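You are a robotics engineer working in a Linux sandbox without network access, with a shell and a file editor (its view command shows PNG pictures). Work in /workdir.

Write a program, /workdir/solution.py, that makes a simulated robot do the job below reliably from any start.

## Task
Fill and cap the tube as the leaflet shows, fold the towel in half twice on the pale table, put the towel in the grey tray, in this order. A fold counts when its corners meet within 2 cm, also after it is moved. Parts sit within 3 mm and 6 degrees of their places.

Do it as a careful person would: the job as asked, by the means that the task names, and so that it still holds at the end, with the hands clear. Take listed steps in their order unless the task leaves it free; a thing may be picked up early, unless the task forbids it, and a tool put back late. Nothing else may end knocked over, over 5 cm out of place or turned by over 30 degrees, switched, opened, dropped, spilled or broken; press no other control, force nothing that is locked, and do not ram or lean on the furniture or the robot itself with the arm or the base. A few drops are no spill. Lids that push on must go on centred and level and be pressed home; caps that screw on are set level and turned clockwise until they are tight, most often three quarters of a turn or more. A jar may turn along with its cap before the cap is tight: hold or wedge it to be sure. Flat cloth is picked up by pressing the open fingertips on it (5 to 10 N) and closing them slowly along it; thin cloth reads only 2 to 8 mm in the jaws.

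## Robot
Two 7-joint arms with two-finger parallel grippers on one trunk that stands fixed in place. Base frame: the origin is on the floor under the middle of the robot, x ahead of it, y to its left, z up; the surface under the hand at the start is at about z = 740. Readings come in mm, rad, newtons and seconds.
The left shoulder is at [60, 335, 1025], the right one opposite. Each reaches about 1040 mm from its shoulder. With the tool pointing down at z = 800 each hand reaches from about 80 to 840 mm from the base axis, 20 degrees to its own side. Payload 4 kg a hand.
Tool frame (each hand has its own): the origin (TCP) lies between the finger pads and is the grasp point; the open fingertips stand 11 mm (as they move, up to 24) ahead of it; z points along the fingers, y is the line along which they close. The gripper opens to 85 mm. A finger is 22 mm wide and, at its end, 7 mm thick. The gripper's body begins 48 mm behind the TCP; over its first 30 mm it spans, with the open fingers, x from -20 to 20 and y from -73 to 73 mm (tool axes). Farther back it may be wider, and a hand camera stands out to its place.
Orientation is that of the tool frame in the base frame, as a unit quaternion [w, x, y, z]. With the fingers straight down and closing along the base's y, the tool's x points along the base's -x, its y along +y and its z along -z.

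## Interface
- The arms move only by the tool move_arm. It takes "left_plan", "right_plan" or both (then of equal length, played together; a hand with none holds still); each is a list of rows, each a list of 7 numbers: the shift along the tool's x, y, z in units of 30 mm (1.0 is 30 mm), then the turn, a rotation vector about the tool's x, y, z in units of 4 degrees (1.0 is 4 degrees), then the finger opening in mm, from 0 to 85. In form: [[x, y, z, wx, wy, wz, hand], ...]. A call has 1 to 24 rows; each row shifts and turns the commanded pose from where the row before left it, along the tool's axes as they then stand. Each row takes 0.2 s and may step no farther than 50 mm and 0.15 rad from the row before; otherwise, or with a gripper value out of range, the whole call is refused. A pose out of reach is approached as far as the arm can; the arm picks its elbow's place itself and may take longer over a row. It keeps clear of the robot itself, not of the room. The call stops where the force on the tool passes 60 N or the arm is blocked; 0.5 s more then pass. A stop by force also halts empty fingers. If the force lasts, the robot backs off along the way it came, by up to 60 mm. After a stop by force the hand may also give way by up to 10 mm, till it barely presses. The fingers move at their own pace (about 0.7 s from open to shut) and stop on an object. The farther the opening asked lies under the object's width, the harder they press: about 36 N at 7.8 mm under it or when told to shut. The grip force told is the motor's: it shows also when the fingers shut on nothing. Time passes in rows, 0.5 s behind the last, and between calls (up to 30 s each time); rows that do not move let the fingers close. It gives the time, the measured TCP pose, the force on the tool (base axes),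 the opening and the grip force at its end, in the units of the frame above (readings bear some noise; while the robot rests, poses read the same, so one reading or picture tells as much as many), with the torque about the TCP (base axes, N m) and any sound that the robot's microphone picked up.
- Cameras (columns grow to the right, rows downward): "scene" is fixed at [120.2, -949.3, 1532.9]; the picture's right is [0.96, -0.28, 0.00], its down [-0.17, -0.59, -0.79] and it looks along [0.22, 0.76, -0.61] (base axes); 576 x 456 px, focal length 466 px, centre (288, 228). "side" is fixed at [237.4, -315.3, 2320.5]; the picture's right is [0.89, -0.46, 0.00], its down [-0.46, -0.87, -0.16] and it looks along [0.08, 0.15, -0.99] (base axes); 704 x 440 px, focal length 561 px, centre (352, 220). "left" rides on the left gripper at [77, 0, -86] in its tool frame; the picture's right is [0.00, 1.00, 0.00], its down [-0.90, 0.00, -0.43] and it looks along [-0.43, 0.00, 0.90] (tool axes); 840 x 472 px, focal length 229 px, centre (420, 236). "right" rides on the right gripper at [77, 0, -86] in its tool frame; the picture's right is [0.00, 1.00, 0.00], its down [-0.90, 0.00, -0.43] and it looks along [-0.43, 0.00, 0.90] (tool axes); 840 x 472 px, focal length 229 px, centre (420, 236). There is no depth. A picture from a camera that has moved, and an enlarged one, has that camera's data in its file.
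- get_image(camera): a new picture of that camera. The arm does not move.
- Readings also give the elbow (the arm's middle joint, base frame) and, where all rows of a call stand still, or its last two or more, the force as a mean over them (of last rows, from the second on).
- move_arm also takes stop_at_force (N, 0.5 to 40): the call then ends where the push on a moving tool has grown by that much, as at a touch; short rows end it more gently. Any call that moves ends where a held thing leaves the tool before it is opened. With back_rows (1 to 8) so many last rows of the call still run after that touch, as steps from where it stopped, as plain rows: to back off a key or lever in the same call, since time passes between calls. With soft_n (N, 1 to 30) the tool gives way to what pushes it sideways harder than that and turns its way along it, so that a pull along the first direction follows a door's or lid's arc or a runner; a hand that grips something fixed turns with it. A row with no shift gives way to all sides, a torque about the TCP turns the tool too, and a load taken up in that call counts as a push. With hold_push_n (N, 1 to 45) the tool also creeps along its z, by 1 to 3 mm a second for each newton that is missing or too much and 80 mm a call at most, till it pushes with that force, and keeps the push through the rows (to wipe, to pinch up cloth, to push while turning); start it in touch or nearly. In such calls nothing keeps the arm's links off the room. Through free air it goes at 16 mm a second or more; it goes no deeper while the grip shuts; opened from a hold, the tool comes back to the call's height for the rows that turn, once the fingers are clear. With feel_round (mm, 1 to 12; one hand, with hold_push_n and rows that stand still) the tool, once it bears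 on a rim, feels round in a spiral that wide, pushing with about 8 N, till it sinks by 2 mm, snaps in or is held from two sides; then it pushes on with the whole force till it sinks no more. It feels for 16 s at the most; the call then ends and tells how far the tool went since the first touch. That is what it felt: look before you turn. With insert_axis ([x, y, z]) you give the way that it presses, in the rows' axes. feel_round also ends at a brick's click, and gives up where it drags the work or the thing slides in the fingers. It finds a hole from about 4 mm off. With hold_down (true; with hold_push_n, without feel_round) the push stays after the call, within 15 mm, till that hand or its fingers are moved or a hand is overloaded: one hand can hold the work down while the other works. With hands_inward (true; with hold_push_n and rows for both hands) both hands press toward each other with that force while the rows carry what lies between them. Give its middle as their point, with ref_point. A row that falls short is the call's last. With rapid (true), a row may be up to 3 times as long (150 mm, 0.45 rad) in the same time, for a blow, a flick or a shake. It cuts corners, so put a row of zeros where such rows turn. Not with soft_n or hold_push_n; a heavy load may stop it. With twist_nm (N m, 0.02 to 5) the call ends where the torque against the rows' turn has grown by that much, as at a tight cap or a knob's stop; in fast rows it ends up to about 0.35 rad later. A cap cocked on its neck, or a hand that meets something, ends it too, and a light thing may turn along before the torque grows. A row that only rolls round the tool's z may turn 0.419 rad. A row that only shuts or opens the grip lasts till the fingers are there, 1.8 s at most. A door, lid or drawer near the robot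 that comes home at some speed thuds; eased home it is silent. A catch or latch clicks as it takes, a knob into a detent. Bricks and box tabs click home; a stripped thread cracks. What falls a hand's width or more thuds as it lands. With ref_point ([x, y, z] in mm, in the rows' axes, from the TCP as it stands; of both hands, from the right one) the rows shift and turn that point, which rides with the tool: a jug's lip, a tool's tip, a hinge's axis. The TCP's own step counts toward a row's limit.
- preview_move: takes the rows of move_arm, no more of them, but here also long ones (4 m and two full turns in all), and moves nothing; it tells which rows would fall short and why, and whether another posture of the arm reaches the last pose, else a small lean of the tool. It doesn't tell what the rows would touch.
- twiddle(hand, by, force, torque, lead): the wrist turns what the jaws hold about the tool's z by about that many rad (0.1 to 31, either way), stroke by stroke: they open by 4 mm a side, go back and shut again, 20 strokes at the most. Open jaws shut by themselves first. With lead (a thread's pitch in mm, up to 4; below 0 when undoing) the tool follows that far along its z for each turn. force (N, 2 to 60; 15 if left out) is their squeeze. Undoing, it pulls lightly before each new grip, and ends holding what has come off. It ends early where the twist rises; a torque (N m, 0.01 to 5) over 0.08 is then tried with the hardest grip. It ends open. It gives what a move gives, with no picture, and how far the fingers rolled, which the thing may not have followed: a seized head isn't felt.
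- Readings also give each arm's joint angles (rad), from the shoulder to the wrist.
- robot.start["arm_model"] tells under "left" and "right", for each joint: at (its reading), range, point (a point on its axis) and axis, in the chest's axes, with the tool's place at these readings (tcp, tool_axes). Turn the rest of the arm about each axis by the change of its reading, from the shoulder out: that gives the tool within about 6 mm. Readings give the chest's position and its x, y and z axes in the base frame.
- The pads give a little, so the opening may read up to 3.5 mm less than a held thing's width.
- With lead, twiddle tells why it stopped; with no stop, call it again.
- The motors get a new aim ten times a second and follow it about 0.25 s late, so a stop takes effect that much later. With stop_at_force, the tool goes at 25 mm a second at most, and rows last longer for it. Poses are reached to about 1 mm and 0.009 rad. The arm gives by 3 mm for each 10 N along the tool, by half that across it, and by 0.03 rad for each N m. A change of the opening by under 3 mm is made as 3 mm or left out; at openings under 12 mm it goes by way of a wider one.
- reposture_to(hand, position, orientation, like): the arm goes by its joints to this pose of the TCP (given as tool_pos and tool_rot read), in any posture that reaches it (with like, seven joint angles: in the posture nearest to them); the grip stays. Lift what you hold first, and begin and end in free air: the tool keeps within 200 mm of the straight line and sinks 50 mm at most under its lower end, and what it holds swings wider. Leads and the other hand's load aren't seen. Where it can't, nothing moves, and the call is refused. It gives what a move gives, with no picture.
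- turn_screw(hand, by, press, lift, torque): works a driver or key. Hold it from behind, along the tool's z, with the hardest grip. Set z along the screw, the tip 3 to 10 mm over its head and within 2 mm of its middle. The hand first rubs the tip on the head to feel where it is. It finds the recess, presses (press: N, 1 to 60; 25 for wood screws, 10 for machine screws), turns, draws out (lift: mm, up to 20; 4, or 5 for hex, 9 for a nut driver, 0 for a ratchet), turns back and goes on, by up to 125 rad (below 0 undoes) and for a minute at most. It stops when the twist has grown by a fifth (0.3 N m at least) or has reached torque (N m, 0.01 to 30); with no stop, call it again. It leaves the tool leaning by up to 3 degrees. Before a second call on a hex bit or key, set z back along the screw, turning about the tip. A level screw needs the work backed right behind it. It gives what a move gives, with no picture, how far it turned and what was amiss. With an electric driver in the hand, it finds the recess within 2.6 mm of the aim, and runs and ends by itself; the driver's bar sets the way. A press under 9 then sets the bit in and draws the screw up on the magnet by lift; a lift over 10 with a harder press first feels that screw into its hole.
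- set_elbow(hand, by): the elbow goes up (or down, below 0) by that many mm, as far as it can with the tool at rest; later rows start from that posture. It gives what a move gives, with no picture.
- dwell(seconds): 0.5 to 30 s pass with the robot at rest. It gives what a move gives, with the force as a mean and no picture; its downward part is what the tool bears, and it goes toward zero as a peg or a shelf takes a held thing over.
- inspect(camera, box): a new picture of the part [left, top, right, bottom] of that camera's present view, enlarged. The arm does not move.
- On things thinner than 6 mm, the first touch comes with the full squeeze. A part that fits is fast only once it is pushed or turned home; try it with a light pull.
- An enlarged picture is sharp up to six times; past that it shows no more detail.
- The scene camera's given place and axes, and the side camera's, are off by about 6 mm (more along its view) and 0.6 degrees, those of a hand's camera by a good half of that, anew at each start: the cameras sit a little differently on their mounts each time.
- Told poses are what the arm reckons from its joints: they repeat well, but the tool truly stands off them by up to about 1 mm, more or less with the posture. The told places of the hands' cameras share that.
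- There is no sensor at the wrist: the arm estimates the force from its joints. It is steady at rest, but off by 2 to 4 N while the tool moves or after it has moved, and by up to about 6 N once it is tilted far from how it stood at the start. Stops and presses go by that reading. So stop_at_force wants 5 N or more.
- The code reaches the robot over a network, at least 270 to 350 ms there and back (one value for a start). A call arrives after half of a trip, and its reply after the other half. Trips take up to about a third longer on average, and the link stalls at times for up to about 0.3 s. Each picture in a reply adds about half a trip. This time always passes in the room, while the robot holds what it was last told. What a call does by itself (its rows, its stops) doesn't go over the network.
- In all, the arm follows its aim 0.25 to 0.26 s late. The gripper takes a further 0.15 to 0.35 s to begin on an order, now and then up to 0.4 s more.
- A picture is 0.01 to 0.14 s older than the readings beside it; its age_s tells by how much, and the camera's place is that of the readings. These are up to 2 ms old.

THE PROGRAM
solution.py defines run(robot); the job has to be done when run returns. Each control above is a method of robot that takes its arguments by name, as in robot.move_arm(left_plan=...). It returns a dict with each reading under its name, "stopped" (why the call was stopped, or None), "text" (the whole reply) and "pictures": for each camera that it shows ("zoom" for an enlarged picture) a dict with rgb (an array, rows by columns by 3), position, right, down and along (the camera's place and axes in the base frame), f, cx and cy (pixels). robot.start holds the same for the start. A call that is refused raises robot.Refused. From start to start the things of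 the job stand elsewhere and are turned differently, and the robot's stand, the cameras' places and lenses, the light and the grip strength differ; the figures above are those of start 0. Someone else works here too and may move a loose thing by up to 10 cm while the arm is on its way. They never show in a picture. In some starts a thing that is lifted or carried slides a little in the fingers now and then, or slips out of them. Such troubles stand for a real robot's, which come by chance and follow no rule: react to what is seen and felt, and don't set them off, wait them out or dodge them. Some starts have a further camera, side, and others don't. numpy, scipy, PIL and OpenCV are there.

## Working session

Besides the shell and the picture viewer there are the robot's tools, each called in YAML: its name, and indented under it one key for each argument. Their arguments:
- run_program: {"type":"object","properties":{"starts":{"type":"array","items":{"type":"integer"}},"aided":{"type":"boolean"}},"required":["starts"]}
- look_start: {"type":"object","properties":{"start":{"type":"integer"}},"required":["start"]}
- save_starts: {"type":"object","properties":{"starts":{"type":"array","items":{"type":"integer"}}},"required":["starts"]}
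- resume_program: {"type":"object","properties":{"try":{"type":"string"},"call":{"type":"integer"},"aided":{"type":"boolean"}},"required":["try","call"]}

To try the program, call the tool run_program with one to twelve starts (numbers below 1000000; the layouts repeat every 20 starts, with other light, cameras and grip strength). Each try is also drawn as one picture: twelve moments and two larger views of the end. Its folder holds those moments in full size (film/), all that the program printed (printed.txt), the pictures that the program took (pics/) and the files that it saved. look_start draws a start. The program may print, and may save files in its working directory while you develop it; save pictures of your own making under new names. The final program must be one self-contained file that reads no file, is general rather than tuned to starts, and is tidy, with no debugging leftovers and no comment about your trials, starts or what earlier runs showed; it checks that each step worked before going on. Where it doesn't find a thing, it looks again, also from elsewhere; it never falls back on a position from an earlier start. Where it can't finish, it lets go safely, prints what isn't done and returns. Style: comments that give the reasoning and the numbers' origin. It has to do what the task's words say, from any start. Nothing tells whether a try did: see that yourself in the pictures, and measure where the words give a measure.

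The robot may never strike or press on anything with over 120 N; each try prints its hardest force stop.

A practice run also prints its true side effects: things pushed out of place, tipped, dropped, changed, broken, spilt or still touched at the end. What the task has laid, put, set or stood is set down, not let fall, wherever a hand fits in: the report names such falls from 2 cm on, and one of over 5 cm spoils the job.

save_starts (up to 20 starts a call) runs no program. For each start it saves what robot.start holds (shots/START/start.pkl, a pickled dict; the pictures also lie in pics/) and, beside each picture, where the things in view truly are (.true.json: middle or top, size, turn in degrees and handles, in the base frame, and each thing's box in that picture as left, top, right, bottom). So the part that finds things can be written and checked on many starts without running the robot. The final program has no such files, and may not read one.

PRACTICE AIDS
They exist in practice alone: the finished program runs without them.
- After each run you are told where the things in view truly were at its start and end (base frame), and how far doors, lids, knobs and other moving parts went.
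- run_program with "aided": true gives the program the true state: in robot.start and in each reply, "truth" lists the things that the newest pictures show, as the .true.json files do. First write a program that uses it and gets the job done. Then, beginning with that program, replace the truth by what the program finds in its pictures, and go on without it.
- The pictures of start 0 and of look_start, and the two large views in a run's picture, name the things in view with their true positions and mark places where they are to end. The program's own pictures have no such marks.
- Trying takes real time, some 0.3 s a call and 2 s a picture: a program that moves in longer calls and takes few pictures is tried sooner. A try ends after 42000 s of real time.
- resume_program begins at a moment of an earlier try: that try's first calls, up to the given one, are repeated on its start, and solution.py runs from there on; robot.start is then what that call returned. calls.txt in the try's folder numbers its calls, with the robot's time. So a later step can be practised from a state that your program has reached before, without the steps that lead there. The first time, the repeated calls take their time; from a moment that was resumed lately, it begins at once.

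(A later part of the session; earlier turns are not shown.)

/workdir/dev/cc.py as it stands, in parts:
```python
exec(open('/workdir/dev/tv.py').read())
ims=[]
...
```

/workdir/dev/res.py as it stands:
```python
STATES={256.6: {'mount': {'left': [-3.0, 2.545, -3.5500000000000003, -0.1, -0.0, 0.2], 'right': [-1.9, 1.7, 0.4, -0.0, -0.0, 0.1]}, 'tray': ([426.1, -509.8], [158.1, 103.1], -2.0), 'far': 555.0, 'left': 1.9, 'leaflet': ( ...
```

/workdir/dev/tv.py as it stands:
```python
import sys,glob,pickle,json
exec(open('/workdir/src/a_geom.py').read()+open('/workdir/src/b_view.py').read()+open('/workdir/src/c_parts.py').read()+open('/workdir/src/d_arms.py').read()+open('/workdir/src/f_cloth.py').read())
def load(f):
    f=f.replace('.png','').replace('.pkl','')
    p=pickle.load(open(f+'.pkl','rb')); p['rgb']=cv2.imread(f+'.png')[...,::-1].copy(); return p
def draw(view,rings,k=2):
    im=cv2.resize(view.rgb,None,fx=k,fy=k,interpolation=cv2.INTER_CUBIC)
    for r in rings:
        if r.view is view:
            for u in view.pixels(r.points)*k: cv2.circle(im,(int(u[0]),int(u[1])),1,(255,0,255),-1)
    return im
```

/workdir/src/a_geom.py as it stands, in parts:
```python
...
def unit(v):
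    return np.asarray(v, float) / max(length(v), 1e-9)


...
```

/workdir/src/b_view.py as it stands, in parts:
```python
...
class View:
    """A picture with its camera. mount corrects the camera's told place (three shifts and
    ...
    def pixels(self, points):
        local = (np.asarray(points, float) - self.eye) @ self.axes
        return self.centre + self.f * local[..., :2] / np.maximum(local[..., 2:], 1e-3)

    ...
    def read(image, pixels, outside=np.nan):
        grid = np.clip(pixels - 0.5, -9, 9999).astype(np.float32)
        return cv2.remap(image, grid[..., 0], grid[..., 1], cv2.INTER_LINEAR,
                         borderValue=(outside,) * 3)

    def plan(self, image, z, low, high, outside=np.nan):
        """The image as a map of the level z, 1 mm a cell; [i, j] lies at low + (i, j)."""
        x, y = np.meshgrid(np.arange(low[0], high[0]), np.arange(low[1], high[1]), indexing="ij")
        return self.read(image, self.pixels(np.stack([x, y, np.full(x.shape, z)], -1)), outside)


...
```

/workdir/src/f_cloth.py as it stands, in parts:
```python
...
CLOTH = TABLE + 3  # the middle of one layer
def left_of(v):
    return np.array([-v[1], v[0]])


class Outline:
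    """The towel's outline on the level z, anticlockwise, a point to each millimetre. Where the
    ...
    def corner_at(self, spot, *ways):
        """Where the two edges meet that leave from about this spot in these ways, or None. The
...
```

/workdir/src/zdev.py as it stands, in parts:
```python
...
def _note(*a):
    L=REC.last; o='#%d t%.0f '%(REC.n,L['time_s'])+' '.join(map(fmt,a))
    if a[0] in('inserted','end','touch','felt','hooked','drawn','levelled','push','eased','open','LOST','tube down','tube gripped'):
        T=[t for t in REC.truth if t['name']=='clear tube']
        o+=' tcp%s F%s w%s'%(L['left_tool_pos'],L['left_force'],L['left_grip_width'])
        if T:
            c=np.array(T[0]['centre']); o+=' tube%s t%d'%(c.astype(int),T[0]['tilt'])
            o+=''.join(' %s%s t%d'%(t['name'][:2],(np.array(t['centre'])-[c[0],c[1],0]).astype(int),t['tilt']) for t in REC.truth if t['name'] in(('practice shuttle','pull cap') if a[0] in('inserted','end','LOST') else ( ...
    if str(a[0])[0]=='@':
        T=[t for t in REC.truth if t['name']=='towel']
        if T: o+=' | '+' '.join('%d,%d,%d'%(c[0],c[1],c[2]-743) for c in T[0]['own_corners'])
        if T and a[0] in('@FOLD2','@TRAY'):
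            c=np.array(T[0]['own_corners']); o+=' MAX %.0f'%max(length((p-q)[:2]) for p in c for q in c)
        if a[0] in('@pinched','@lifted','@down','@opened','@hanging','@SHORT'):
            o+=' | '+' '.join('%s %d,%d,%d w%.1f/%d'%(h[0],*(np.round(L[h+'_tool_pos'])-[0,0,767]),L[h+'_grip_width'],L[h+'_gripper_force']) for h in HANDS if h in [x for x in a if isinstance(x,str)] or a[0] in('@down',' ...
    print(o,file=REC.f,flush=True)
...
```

View /workdir/view/a.png

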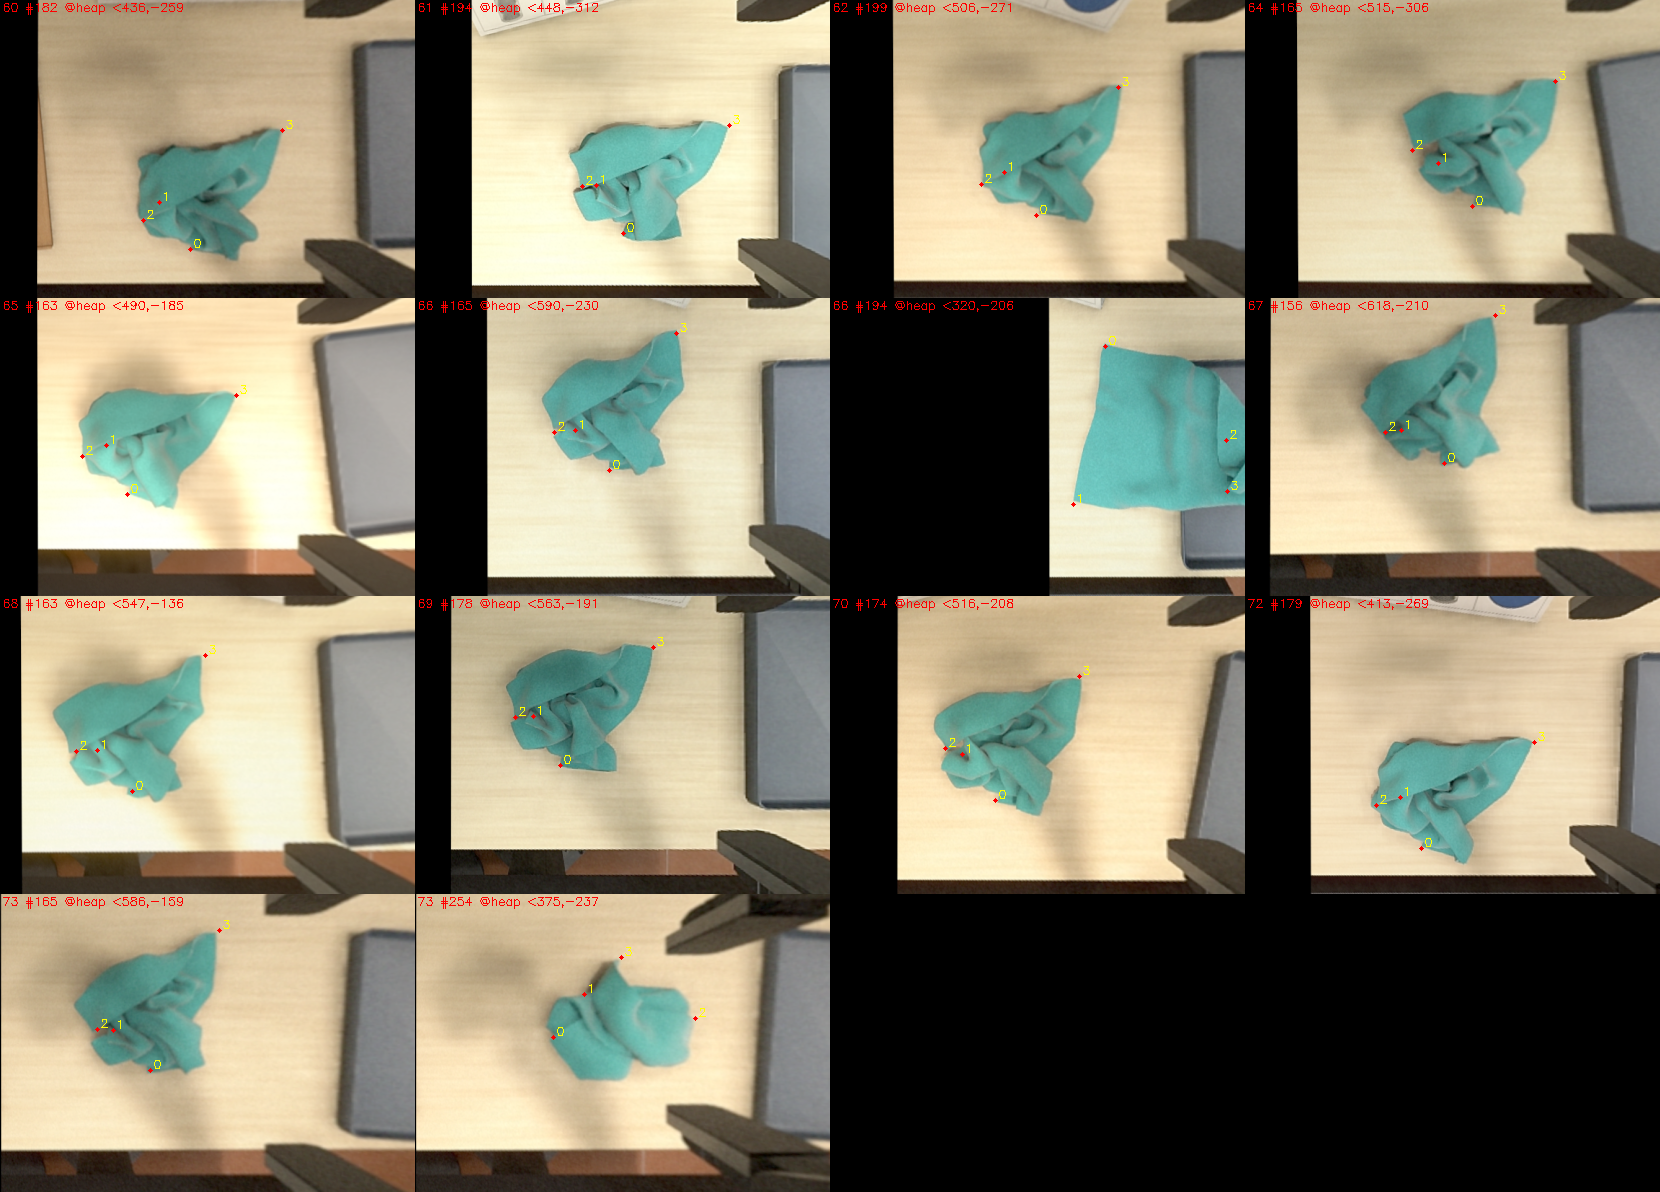

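```bash
cd /workdir && python dev/pv.py view/a.png 5 0.55 ' corners ' 036_start6{0,2,4,5,7,8,9} 036_start7{0,2}
```

```text
20
```

View /workdir/view/a.png

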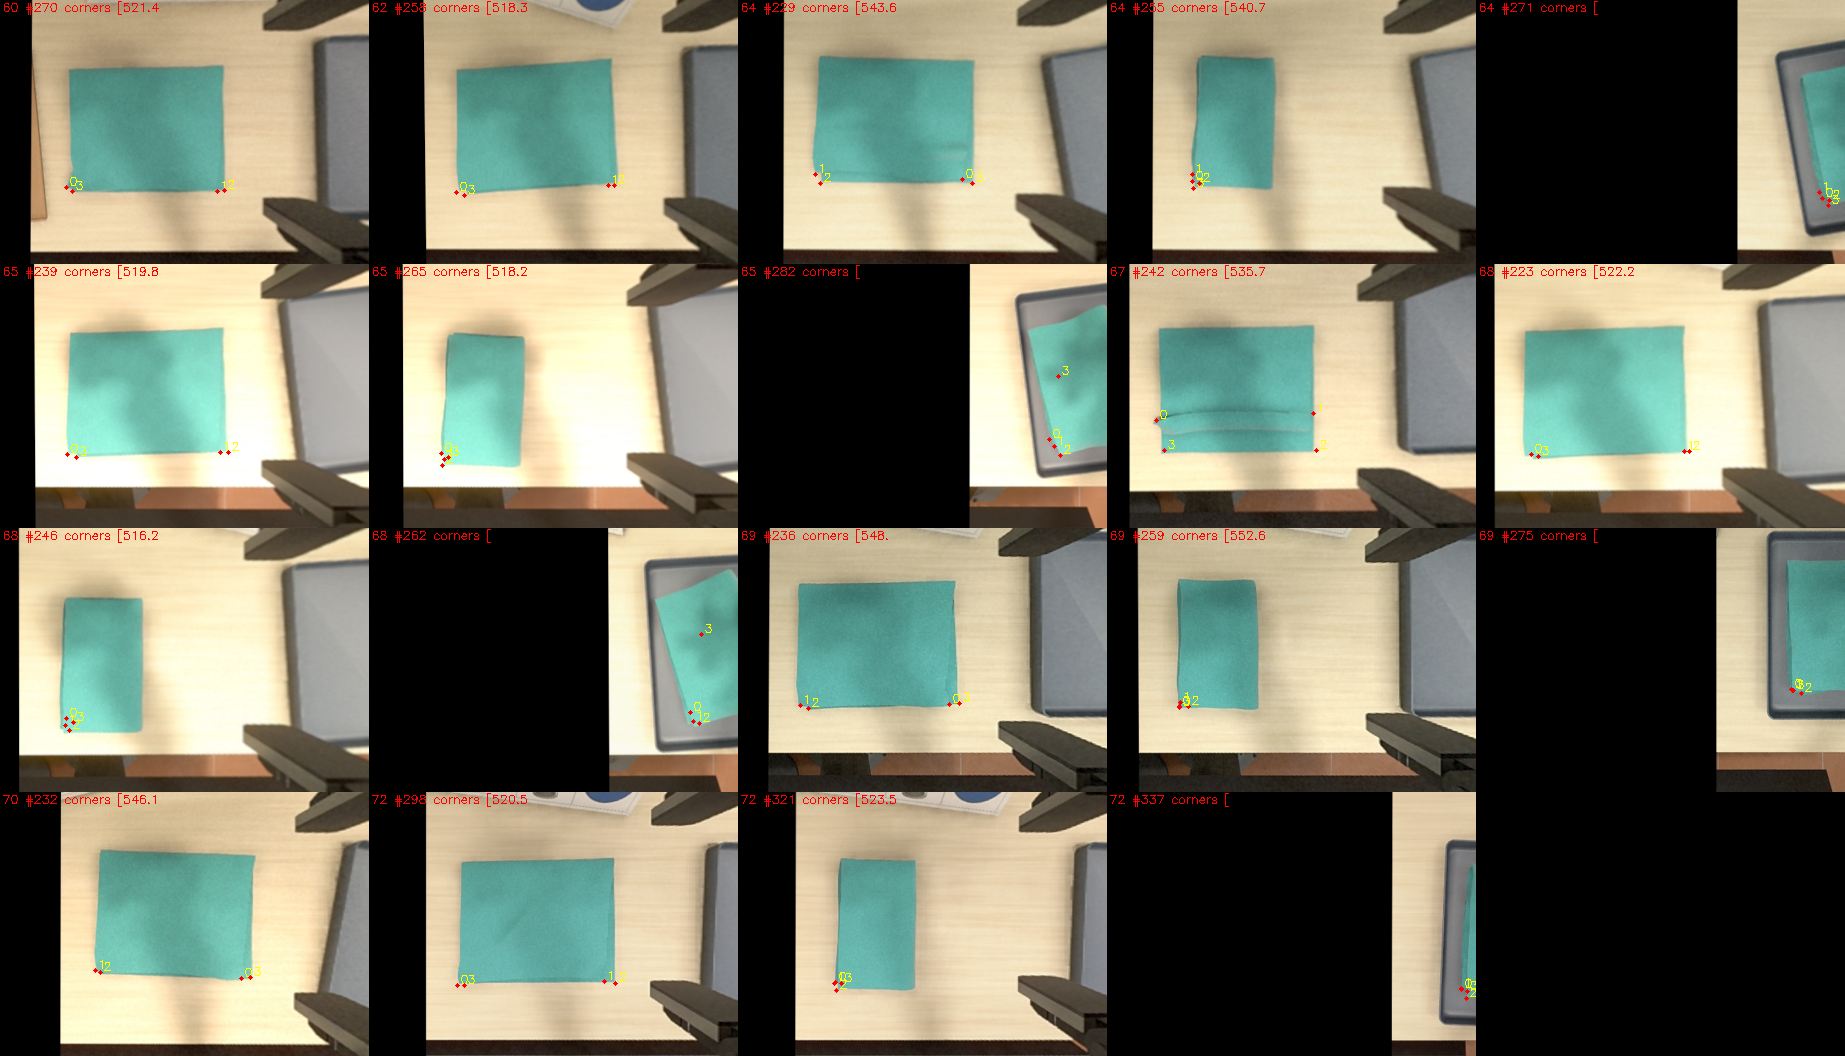

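```bash
cd /workdir && cat > dev/joints.py <<'E'
import pickle,sys,numpy as np
L=pickle.load(open(f'/workdir/runs/{sys.argv[1]}/log.pkl','rb')); h=sys.argv[2]; a,b=int(sys.argv[3]),int(sys.argv[4]); last=None
for i,(n,kw,r) in enumerate(L,1):
    if a<=i<=b and h+'_tool_pos' in r:
        j=np.array(r[h+'_joint angles'])
        if last is None or abs(j-last).max()>0.1: print(i,n,np.round(r[h+'_tool_pos']),j.round(2),np.round(r[h+'_elbow']))
        last=j
E
python dev/joints.py 036_start61 right 182 233; python - <<'E'
import pickle
s=pickle.load(open('/workdir/shots/0/start.pkl','rb'))
for h in('left','right'): print(h,[j['range'] for j in s['arm_model'][h]['joints']] if 'joints' in s['arm_model'][h] else s['arm_model'][h])
E
```

```text
182 set_elbow [ 430. -470. 1070.] [ 2.22 -0.23  2.49  1.56  0.14  1.39  3.06] [ 130. -395. 1435.]
184 move_arm [ 386. -503. 1070.] [ 2.14 -0.15  2.61  1.64  0.08  1.38  0.36] [ 107. -372. 1441.]
185 move_arm [ 382. -506. 1070.] [ 2.13 -0.15  2.62  1.64  0.07  1.37  0.13] [ 105. -370. 1442.]
187 move_arm [ 390. -500. 1071.] [ 1.95 -0.18  2.36  1.64  0.13  1.37  1.62] [ 100. -388. 1440.]
189 move_arm [ 471. -161. 1079.] [ 2.88 -0.43  2.19  1.39  0.35  1.5   0.9 ] [ 228. -360. 1410.]
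190 set_elbow [ 471. -161. 1079.] [ 2.94 -0.4   2.31  1.39  0.29  1.48  0.95] [ 218. -346. 1415.]
192 move_arm [ 445. -127. 1060.] [ 2.93 -0.42  2.17  1.47  0.35  1.43  0.8 ] [ 227. -349. 1411.]
193 set_elbow [ 445. -127. 1060.] [ 2.99 -0.39  2.28  1.47  0.3   1.42  0.85] [ 216. -337. 1416.]
195 move_arm [ 432. -291.  858.] [ 2.49 -0.62  2.14  2.05  0.7   0.85  1.44] [ 261. -463. 1370.]
197 move_arm [ 444. -298.  786.] [ 2.63 -0.75  2.35  2.07  0.87  0.7   1.25] [ 317. -455. 1334.]
200 move_arm [ 443. -297.  797.] [ 2.6  -0.74  2.3   2.07  0.86  0.73  1.24] [ 308. -462. 1338.]
201 move_arm [ 414. -129. 1198.] [ 2.41  0.06  2.07  1.45 -0.15  1.42 -0.67] [  46. -297. 1444.]
202 move_arm [ 405.   -7. 1310.] [ 2.85 -0.23  1.76  1.04  0.34  1.56 -2.17] [ 148. -343. 1436.]
204 move_arm [ 404. -389. 1021.] [ 1.86 -0.58  1.48  1.83  0.59  1.4  -1.73] [ 135. -543. 1380.]
207 move_arm [ 404. -449.  976.] [ 1.79 -0.68  1.56  1.89  0.71  1.34 -1.67] [ 128. -583. 1355.]
214 move_arm [ 405. -328. 1104.] [ 1.91 -0.29  1.61  1.62  0.28  1.52 -2.23] [ 110. -433. 1430.]
215 move_arm [ 404. -384. 1105.] [ 1.77 -0.34  1.57  1.61  0.34  1.53 -2.13] [  98. -458. 1424.]
216 move_arm [ 576. -367. 1033.] [ 2.49 -0.73  2.    1.23  0.65  1.57 -2.29] [ 287. -486. 1343.]
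218 move_arm [ 382. -365.  874.] [ 2.13 -0.56  1.96  2.18  0.7   0.87 -2.53] [ 187. -507. 1385.]
220 move_arm [ 298. -365.  828.] [ 2.15 -0.57  2.06  2.4   0.79  0.74 -2.62] [ 195. -508. 1382.]
222 move_arm [ 298. -366.  908.] [ 1.82 -0.42  1.68  2.28  0.5   0.98 -2.38] [ 113. -489. 1411.]
224 move_arm [ 419. -172. 1041.] [ 2.66 -0.89  1.31  1.64  0.84  1.74 -0.38] [ 350. -472. 1295.]
225 move_arm [ 446. -128. 1059.] [ 2.81 -0.86  1.4   1.47  0.86  1.77  0.3 ] [ 362. -424. 1303.]
226 set_elbow [ 446. -128. 1059.] [ 3.05 -0.37  2.39  1.47  0.24  1.41  0.9 ] [ 208. -327. 1419.]
228 move_arm [498. -41. 922.] [ 3.06 -1.09  1.64  1.44  1.08  1.56 -0.88] [ 429. -349. 1227.]
left {'at': [0.01222, 0.21852, -0.4845, 1.42768, 0.10629, 1.52088, 2.65081], 'range': [[-3.05433, 3.05433], [-2.19911, 2.19911], [-3.05433, 3.05433], [0.03491, 2.53073], [-3.05433, 3.05433], [-2.04204, 2.04204], [-3.05433, 3.05433]], 'point': [[60.0, 330.0, -128.4], [60.1, 335.4, 0.0], [105.7, 341.2, 205.4], [148.3, 335.0, 411.4], [328.8, 231.1, 401.5], [422.0, 180.9, 396.1], [422.2, 181.6, 228.7]], 'axis': [[0.0, 0.0, -1.0], [0.0122, 0.9999, 0.0], [0.2167, -0.0027, 0.9762], [0.4656, 0.8792, -0.101], [0.8802, -0.4719, -0.0506], [0.4727, 0.8812, 0.005], [0.0018, 0.0048, -1.0]], 'slides': [False, False, False, False, False, False, False], 'tcp': [422.5, 182.2, 86.6], 'tool_axes': [[-1.0, 0.0016, -0.0018], [0.0016, 1.0, 0.0048], [0.0018, 0.0048, -1.0]]}
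right {'at': [-0.22951, 0.26581, -0.8224, 1.4001, 0.19373, 1.55823, 2.56441], 'range': [[-3.05433, 3.05433], [-2.19911, 2.19911], [-3.05433, 3.05433], [0.03491, 2.53073], [-3.05433, 3.05433], [-2.04204, 2.04204], [-3.05433, 3.05433]], 'point': [[60.0, -330.0, -128.4], [58.8, -335.2, 0.0], [111.1, -354.0, 203.0], [161.5, -361.3, 407.2], [332.8, -242.3, 405.9], [421.4, -184.3, 404.6], [421.4, -184.2, 237.1]], 'axis': [[0.0, 0.0, 1.0], [0.2275, 0.9738, 0.0], [-0.2558, 0.0597, -0.9649], [-0.5337, 0.8235, 0.1925], [-0.8378, -0.5459, 0.0122], [-0.5459, 0.8378, -0.0001], [-0.0004, -0.0001, 1.0]], 'slides': [False, False, False, False, False, False, False], 'tcp': [421.4, -184.2, 95.1], 'tool_axes': [[-1.0, -0.0003, -0.0004], [-0.0003, 1.0, 0.0001], [0.0004, 0.0001, -1.0]]}
```

```bash
cd /workdir && python - <<'E'
import pickle,glob,numpy as np
for d in sorted(glob.glob('runs/036_*')):
    L=pickle.load(open(d+'/log.pkl','rb'))
    o=d[-2:]
    for h in('left','right'):
        J=np.array([r[h+'_joint angles'] for n,kw,r in L if h+'_tool_pos' in r]); E=np.array([r[h+'_elbow'] for n,kw,r in L if h+'_tool_pos' in r])
        o+=f'  {h[0]} j1 {J[:,0].min():.1f}..{J[:,0].max():.1f} j2 {J[:,1].min():.1f} j3 {J[:,2].min():.1f}..{J[:,2].max():.1f} j7 {J[:,6].min():.1f}..{J[:,6].max():.1f} ey {E[:,1].min():.0f}..{E[:,1].max():.0f}'
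    print(o)
E
cat src/a_geom.py | sed -n 1,104p
```

```text
60  l j1 -0.6..1.1 j2 -0.1 j3 -1.4..0.0 j7 -1.1..2.5 ey 13..441  r j1 -0.9..0.7 j2 -0.0 j3 -0.8..0.2 j7 -2.1..3.1 ey -424..-142
61  l j1 -0.0..1.3 j2 -0.1 j3 -0.2..0.8 j7 -0.7..2.7 ey -22..348  r j1 1.8..3.1 j2 -1.1 j3 1.3..2.6 j7 -2.6..3.1 ey -598..-297
62  l j1 -0.3..1.1 j2 0.0 j3 -0.8..0.2 j7 -1.6..2.6 ey 23..379  r j1 -0.9..0.5 j2 -0.1 j3 -0.8..0.1 j7 -2.0..3.1 ey -419..-181
64  l j1 -0.4..0.9 j2 -0.0 j3 -0.8..0.2 j7 -0.9..2.6 ey 43..362  r j1 -0.9..0.9 j2 -0.1 j3 -0.8..0.4 j7 -2.0..3.0 ey -428..-108
65  l j1 -0.2..0.9 j2 0.0 j3 -0.7..0.2 j7 -1.1..2.8 ey 47..357  r j1 -0.9..1.0 j2 -0.0 j3 -0.8..0.4 j7 -2.1..3.1 ey -417..-99
66  l j1 -0.1..1.1 j2 0.0 j3 -0.4..0.5 j7 -0.7..2.7 ey 17..349  r j1 -0.9..0.3 j2 -0.1 j3 -0.8..0.1 j7 -2.7..3.1 ey -423..-285
67  l j1 -0.5..1.0 j2 0.0 j3 -1.1..0.4 j7 -1.2..2.8 ey 63..437  r j1 -0.9..0.9 j2 -0.0 j3 -0.8..0.5 j7 -2.1..3.1 ey -422..-95
68  l j1 -0.8..1.0 j2 0.0 j3 -1.3..0.3 j7 -0.8..2.7 ey 42..457  r j1 -0.9..1.0 j2 0.0 j3 -0.8..0.4 j7 -2.1..3.1 ey -418..-97
69  l j1 -0.7..0.9 j2 -0.1 j3 -1.5..0.2 j7 -1.0..2.7 ey 40..487  r j1 -0.9..0.9 j2 -0.0 j3 -0.8..0.4 j7 -2.1..3.1 ey -421..-101
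70  l j1 -0.7..1.0 j2 -0.0 j3 -1.1..0.3 j7 -1.5..2.8 ey 28..391  r j1 -1.3..0.8 j2 -0.1 j3 -1.0..0.4 j7 -1.9..3.1 ey -432..-119
72  l j1 -0.4..1.2 j2 -0.1 j3 -0.8..0.7 j7 -1.3..2.8 ey 26..360  r j1 -1.3..0.9 j2 -0.1 j3 -1.0..0.3 j7 -2.0..3.1 ey -448..-127
73  l j1 -0.6..0.8 j2 0.0 j3 -1.0..0.2 j7 -0.5..2.8 ey 87..463  r j1 -0.9..0.8 j2 0.1 j3 -0.8..0.3 j7 -2.9..3.1 ey -418..-246
"""Fills and caps the shuttle tube, folds the towel twice and lays it in the tray.

Lengths are in mm and angles in degrees, in the base frame unless said otherwise.
"""
from functools import cached_property

import cv2
import numpy as np
from scipy import ndimage
from scipy.optimize import least_squares
from scipy.spatial.transform import Rotation

HANDS = ("left", "right")
UP = np.array([0.0, 0.0, 1.0])
DOWN = np.diag([-1.0, 1.0, -1.0])  # tool axes with the fingers down, closing along y
TABLE = 740.0


class Failed(Exception):
    """A step that could not be done, even when tried again."""


class Dropped(Exception):
    """What a hand carried has left it."""


# ---------------------------------------------------------------- geometry

def length(v):
    return float(np.linalg.norm(v))


def unit(v):
    return np.asarray(v, float) / max(length(v), 1e-9)


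def heading(v):
    return float(np.degrees(np.arctan2(v[1], v[0])))


def toward(angle):
    return np.array([np.cos(np.radians(angle)), np.sin(np.radians(angle))])


def at(xy, z):
    return np.array([xy[0], xy[1], z], float)


def turn(vector):
    """The matrix of a rotation vector given in degrees."""
    return Rotation.from_rotvec(np.radians(vector)).as_matrix()


def angle_between(a, b):
    return float(np.degrees(np.arccos(np.clip(unit(a) @ unit(b), -1, 1))))


def swing(a, b):
    """The least rotation that takes direction a to direction b."""
    return turn(unit(np.cross(a, b)) * angle_between(a, b))


class Pose:
    """A tool pose. yaw turns the down-pointing hand about the vertical and is not wrapped,
    as the wrist has end stops. lean is level, and tells where the fingers point and how far."""

    def __init__(self, p, yaw, lean=(0, 0)):
        self.p, self.yaw, self.lean = np.array(p, float), float(yaw), np.array(lean, float)

    @classmethod
    def of(cls, p, axes, near_yaw):
        lean = unit(axes[:2, 2]) * angle_between(axes[:, 2], -UP)
        yaw = heading(-(swing(axes[:, 2], -UP) @ axes)[:, 0])
        return cls(p, yaw + 360 * round((near_yaw - yaw) / 360), lean)

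    @cached_property
    def axes(self):
        return turn([self.lean[1], -self.lean[0], 0]) @ turn([0, 0, self.yaw]) @ DOWN

    def but(self, p=None, z=None, by=(0, 0, 0), yaw=None, lean=None):
        q = self.p.copy()
        if p is not None:
            q[:len(p)] = p
        if z is not None:
            q[2] = z
        q[:len(by)] += by
        return Pose(q, self.yaw if yaw is None else yaw, self.lean if lean is None else lean)

    def mix(self, other, t):
        return Pose(self.p + t * (other.p - self.p), self.yaw + t * (other.yaw - self.yaw),
                    self.lean + t * (other.lean - self.lean))

    def to_base(self, points):
        return self.p + np.asarray(points) @ self.axes.T

    def to_tool(self, points):
        return (np.asarray(points) - self.p) @ self.axes


def finger_reach(opening):
    """How far the fingertips stand ahead of the TCP. They swing on 57 mm links, from the
    stated 11 mm when open to 24 mm when shut."""
    return 24 - 57 * (0.9956 - np.sqrt(1 - (opening / 114 - 0.094) ** 2))
```

```bash
cd /workdir && for s in 64 69 72; do ls runs/036_start$s | grep 'rightz.png' | tr '\n' ' '; done; python - <<'E'
exec(open('/workdir/dev/tv.py').read())
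ims=[]
for s in (64,69,72):
    row=[]
    for f in sorted(glob.glob(f'/workdir/runs/036_start{s}/*rightz.pkl')):
        p=load(f); v=View(p); im=np.uint8(255*(v.rgb/255.)**0.8).copy()
        C=np.array([t for t in p['truth'] if t['name']=='towel'][0]['own_corners'])
        for i,q in enumerate(v.pixels(C)): cv2.circle(im,(int(q[0]),int(q[1])),2,(255,0,0),-1); cv2.putText(im,str(i),(int(q[0])+3,int(q[1])),0,0.5,(255,255,0),1)
        print(im.shape); row.append(cv2.resize(im,(520,480)))
    ims.append(np.vstack(row))
cv2.imwrite('/workdir/view/a.png',np.hstack(ims)[...,::-1])
E
```

```text
274_rightz.png 277_rightz.png 278_rightz.png 281_rightz.png 340_rightz.png 343_rightz.png (472, 840, 3)
(472, 840, 3)
(472, 840, 3)
(472, 840, 3)
(472, 840, 3)
(472, 840, 3)
```

View /workdir/view/a.png

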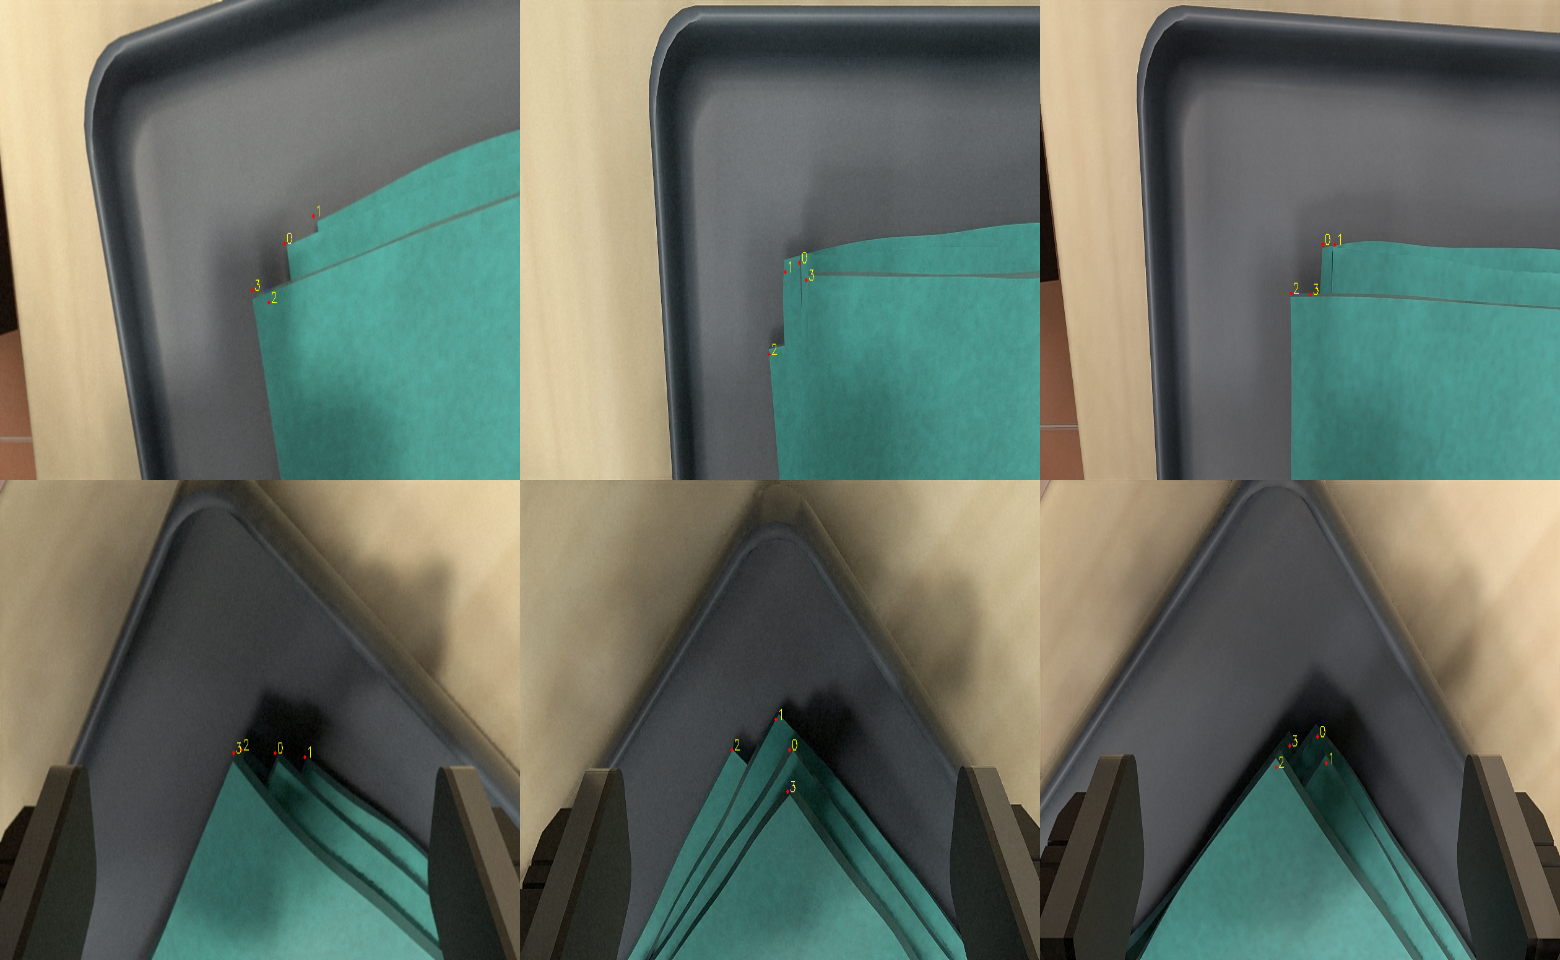

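```bash
cd /workdir && cat dev/x32.py dev/tv.py dev/build.sh; python - <<'E'
exec(open('/workdir/dev/tv.py').read())
import re
for s in (60,62,64,65,68,69,70,72):
    d=f'/workdir/runs/036_start{s}'; T=open(d+'/log.txt').read()
    mount=np.array(re.search(r'mount \[([^\]]*)\]',T).group(1).split(),float)
    m=re.search(r'#(\d+) t\d+ corners (.*) sides',T); n=int(m.group(1)); C=np.array([x.split() for x in re.findall(r'\[([^\]]*)\]',m.group(2))],float)
    fs=sorted(f for f in glob.glob(d+'/*.pkl') if f[-7:]!='log.pkl' and int(f.split('/')[-1][:3])>n)[:2]
    p=load(fs[0]); tr=np.array([t for t in p['truth'] if t['name']=='towel'][0]['own_corners']); tr=tr[np.argsort(tr[:,1])][:2]
    ahead=unit(C[3]-C[2])
    a=Outline(View(p),CLOTH+1).corner_at(C[2],ahead,left_of(ahead)); b=Outline(View(load(fs[1]),mount),CLOTH+2).corner_at(C[3],-ahead,left_of(ahead))
    print(s,'true',tr.round().tolist(),'over',C[2],'left cam',a.round(1),'| far over',C[3],'right cam',b.round(1))
E
```

```text
def job(robot):
    global ROUNDS
    ROUNDS=1
    arms=Arms(robot)
    arms.go("right", Pose([400, -400, 1080], -10))
    tj=TubeJob(arms); tj.survey(); tj.stand_tube()
    TowelJob(arms,tj.board,tj.tube).run()
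import sys,glob,pickle,json
exec(open('/workdir/src/a_geom.py').read()+open('/workdir/src/b_view.py').read()+open('/workdir/src/c_parts.py').read()+open('/workdir/src/d_arms.py').read()+open('/workdir/src/f_cloth.py').read())
def load(f):
    f=f.replace('.png','').replace('.pkl','')
    p=pickle.load(open(f+'.pkl','rb')); p['rgb']=cv2.imread(f+'.png')[...,::-1].copy(); return p
def draw(view,rings,k=2):
    im=cv2.resize(view.rgb,None,fx=k,fy=k,interpolation=cv2.INTER_CUBIC)
    for r in rings:
        if r.view is view:
            for u in view.pixels(r.points)*k: cv2.circle(im,(int(u[0]),int(u[1])),1,(255,0,255),-1)
    return im
#!/bin/bash
cd /workdir; cat src/[a-g]_*.py src/zdev.py dev/res.py dev/$1.py > solution.py; python -m pyflakes solution.py 2>/dev/null | grep -v "imported but\|redefinition"; python -c "import solution"
60 true [[303.0, -220.0, 743.0], [305.0, -201.0, 755.0]] over [ 303.5 -219.4] left cam [ 305.5 -219.1] | far over [ 526.4 -215.6] right cam [ 531.1 -214.5]
62 true [[313.0, -257.0, 743.0], [315.0, -241.0, 754.0]] over [ 316.  -258.8] left cam [ 310.5 -255.9] | far over [ 538.6 -246. ] right cam [ 533.6 -241.6]
64 true [[315.0, -237.0, 743.0], [325.0, -217.0, 749.0]] over [ 317.9 -235.8] left cam [ 319.9 -234.9] | far over [ 535.2 -236.3] right cam [ 538.9 -235.1]
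65 true [[307.0, -226.0, 743.0], [312.0, -205.0, 759.0]] over [ 310.5 -221.1] left cam [ 312.6 -224.9] | far over [ 530.1 -214.2] right cam [ 539.  -215.2]
68 true [[309.0, -200.0, 743.0], [313.0, -185.0, 755.0]] over [ 316.5 -197. ] left cam [ 311.6 -199.4] | far over [ 533.3 -189.8] right cam [ 540.4 -190.5]
69 true [[331.0, -212.0, 745.0], [331.0, -192.0, 751.0]] over [ 327.7 -211.1] left cam [ 333.7 -210.6] | far over [ 554.2 -202.6] right cam [ 553.3 -200.9]
70 true [[313.0, -266.0, 743.0], [313.0, -248.0, 749.0]] over [ 312.7 -262.6] left cam [ 316.1 -261.2] | far over [ 537.1 -266.7] right cam [ 538.6 -258.5]
72 true [[301.0, -260.0, 743.0], [309.0, -234.0, 756.0]] over [ 305.2 -257.4] left cam [ 301.6 -258.5] | far over [ 526.2 -254.7] right cam [ 528.5 -254.3]
```

```bash
cd /workdir && sed -n 1,75p src/b_view.py; python - <<'E'
exec(open('/workdir/dev/tv.py').read())
import re
ims=[]
for d in sorted(glob.glob('/workdir/runs/03[2-6]_*')):
    T=open(d+'/log.txt').read()
    for m in re.finditer(r'#(\d+) t\d+ corners (.*) sides',T):
        n=int(m.group(1)); fs=glob.glob(d+'/%03d_*.pkl'%n)
        if not fs: continue
        p=load(fs[0]); v=View(p); o=Outline(v,CLOTH+5)
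        lo=np.int32(o.points.mean(axis=0)-[140,160]); pl=v.plan(v.teal,CLOTH+5,lo,lo+[280,320],0)
        hp=ndimage.grey_closing(ndimage.gaussian_filter(pl,1),size=(15,15))-ndimage.gaussian_filter(pl,1)
        im=np.uint8(np.clip(hp*1200,0,255))[::-1,::-1].copy(); im=cv2.cvtColor(im,cv2.COLOR_GRAY2BGR)
        for q in (lo+[280,320]-o.points)[::4]: cv2.circle(im,(int(q[1]),int(q[0])),0,(0,200,0),-1)
        cv2.putText(im,d[-11:]+' %d'%n,(2,11),0,0.45,(0,255,255),1); ims.append(cv2.resize(im,None,fx=.75,fy=.75,interpolation=cv2.INTER_AREA))
while len(ims)%7: ims.append(ims[0]*0)
cv2.imwrite('/workdir/view/a.png',np.vstack([np.hstack(ims[i:i+7]) for i in range(0,len(ims),7)]))
E
```

```text
# ---------------------------------------------------------------- pictures

class View:
    """A picture with its camera. mount corrects the camera's told place (three shifts and
    three turns in its own axes)."""

    def __init__(self, picture, mount=np.zeros(6)):
        self.picture = picture
        self.rgb = np.asarray(picture["rgb"])
        self.f, self.centre = picture["f"], np.array([picture["cx"], picture["cy"]], float)
        self.remount(mount)

    def remount(self, mount):
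        told = np.array([self.picture[k] for k in ("right", "down", "along")], float).T
        self.eye = np.array(self.picture["position"], float) + told @ mount[:3]
        self.axes = told @ turn(mount[3:])

    # Ratios of colours hardly change with shade or exposure. The added 8 grey levels keep
    # the grain of dark pixels out of them.
    @cached_property
    def logs(self):
        return np.log(cv2.GaussianBlur(self.rgb.astype(np.float32), (0, 0), 0.8) + 8)

    @cached_property
    def blue(self):
        """High on the cap, and higher on corks and clear plastic than on any wood."""
        return self.logs[..., 2] - self.logs[..., 0]

    @cached_property
    def yellow(self):
        """High on the shuttles' skirts alone."""
        red, green, blue = np.moveaxis(self.logs, -1, 0)
        return green - blue - abs(green - red)

    @cached_property
    def is_yellow(self):
        return self.yellow > np.median(self.yellow) + 0.25

    @cached_property
    def clear(self):
        """Blue, but for the skirts and their mirror images in the tube's wall."""
        skirts = cv2.dilate(np.uint8(self.yellow > np.median(self.yellow) + 0.15), np.ones((5, 5)))
        return np.where(skirts, np.float32(np.nan), self.blue)

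    @cached_property
    def green(self):
        """High on the band under each cork."""
        return self.logs[..., 1] - np.maximum(self.logs[..., 0], self.logs[..., 2])

    @cached_property
    def teal(self):
        """About 1 on the towel, and under 0.2 on wood, tray, wall and cap."""
        red, green, blue = np.moveaxis(self.logs, -1, 0)
        return np.minimum(green, blue) - red - 3 * np.maximum(0, blue - green - 0.1)

    def pixels(self, points):
        local = (np.asarray(points, float) - self.eye) @ self.axes
        return self.centre + self.f * local[..., :2] / np.maximum(local[..., 2:], 1e-3)

    def on_level(self, pixels, z):
        """Where the rays through these pixels meet the height z."""
        flat = (np.asarray(pixels, float) - self.centre) / self.f
        rays = flat @ self.axes[:, :2].T + self.axes[:, 2]
        return self.eye + rays * (z - self.eye[2]) / rays[..., 2:]

    @staticmethod
    def read(image, pixels, outside=np.nan):
        grid = np.clip(pixels - 0.5, -9, 9999).astype(np.float32)
        return cv2.remap(image, grid[..., 0], grid[..., 1], cv2.INTER_LINEAR,
                         borderValue=(outside,) * 3)

    def plan(self, image, z, low, high, outside=np.nan):
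        """The image as a map of the level z, 1 mm a cell; [i, j] lies at low + (i, j)."""
        x, y = np.meshgrid(np.arange(low[0], high[0]), np.arange(low[1], high[1]), indexing="ij")
```

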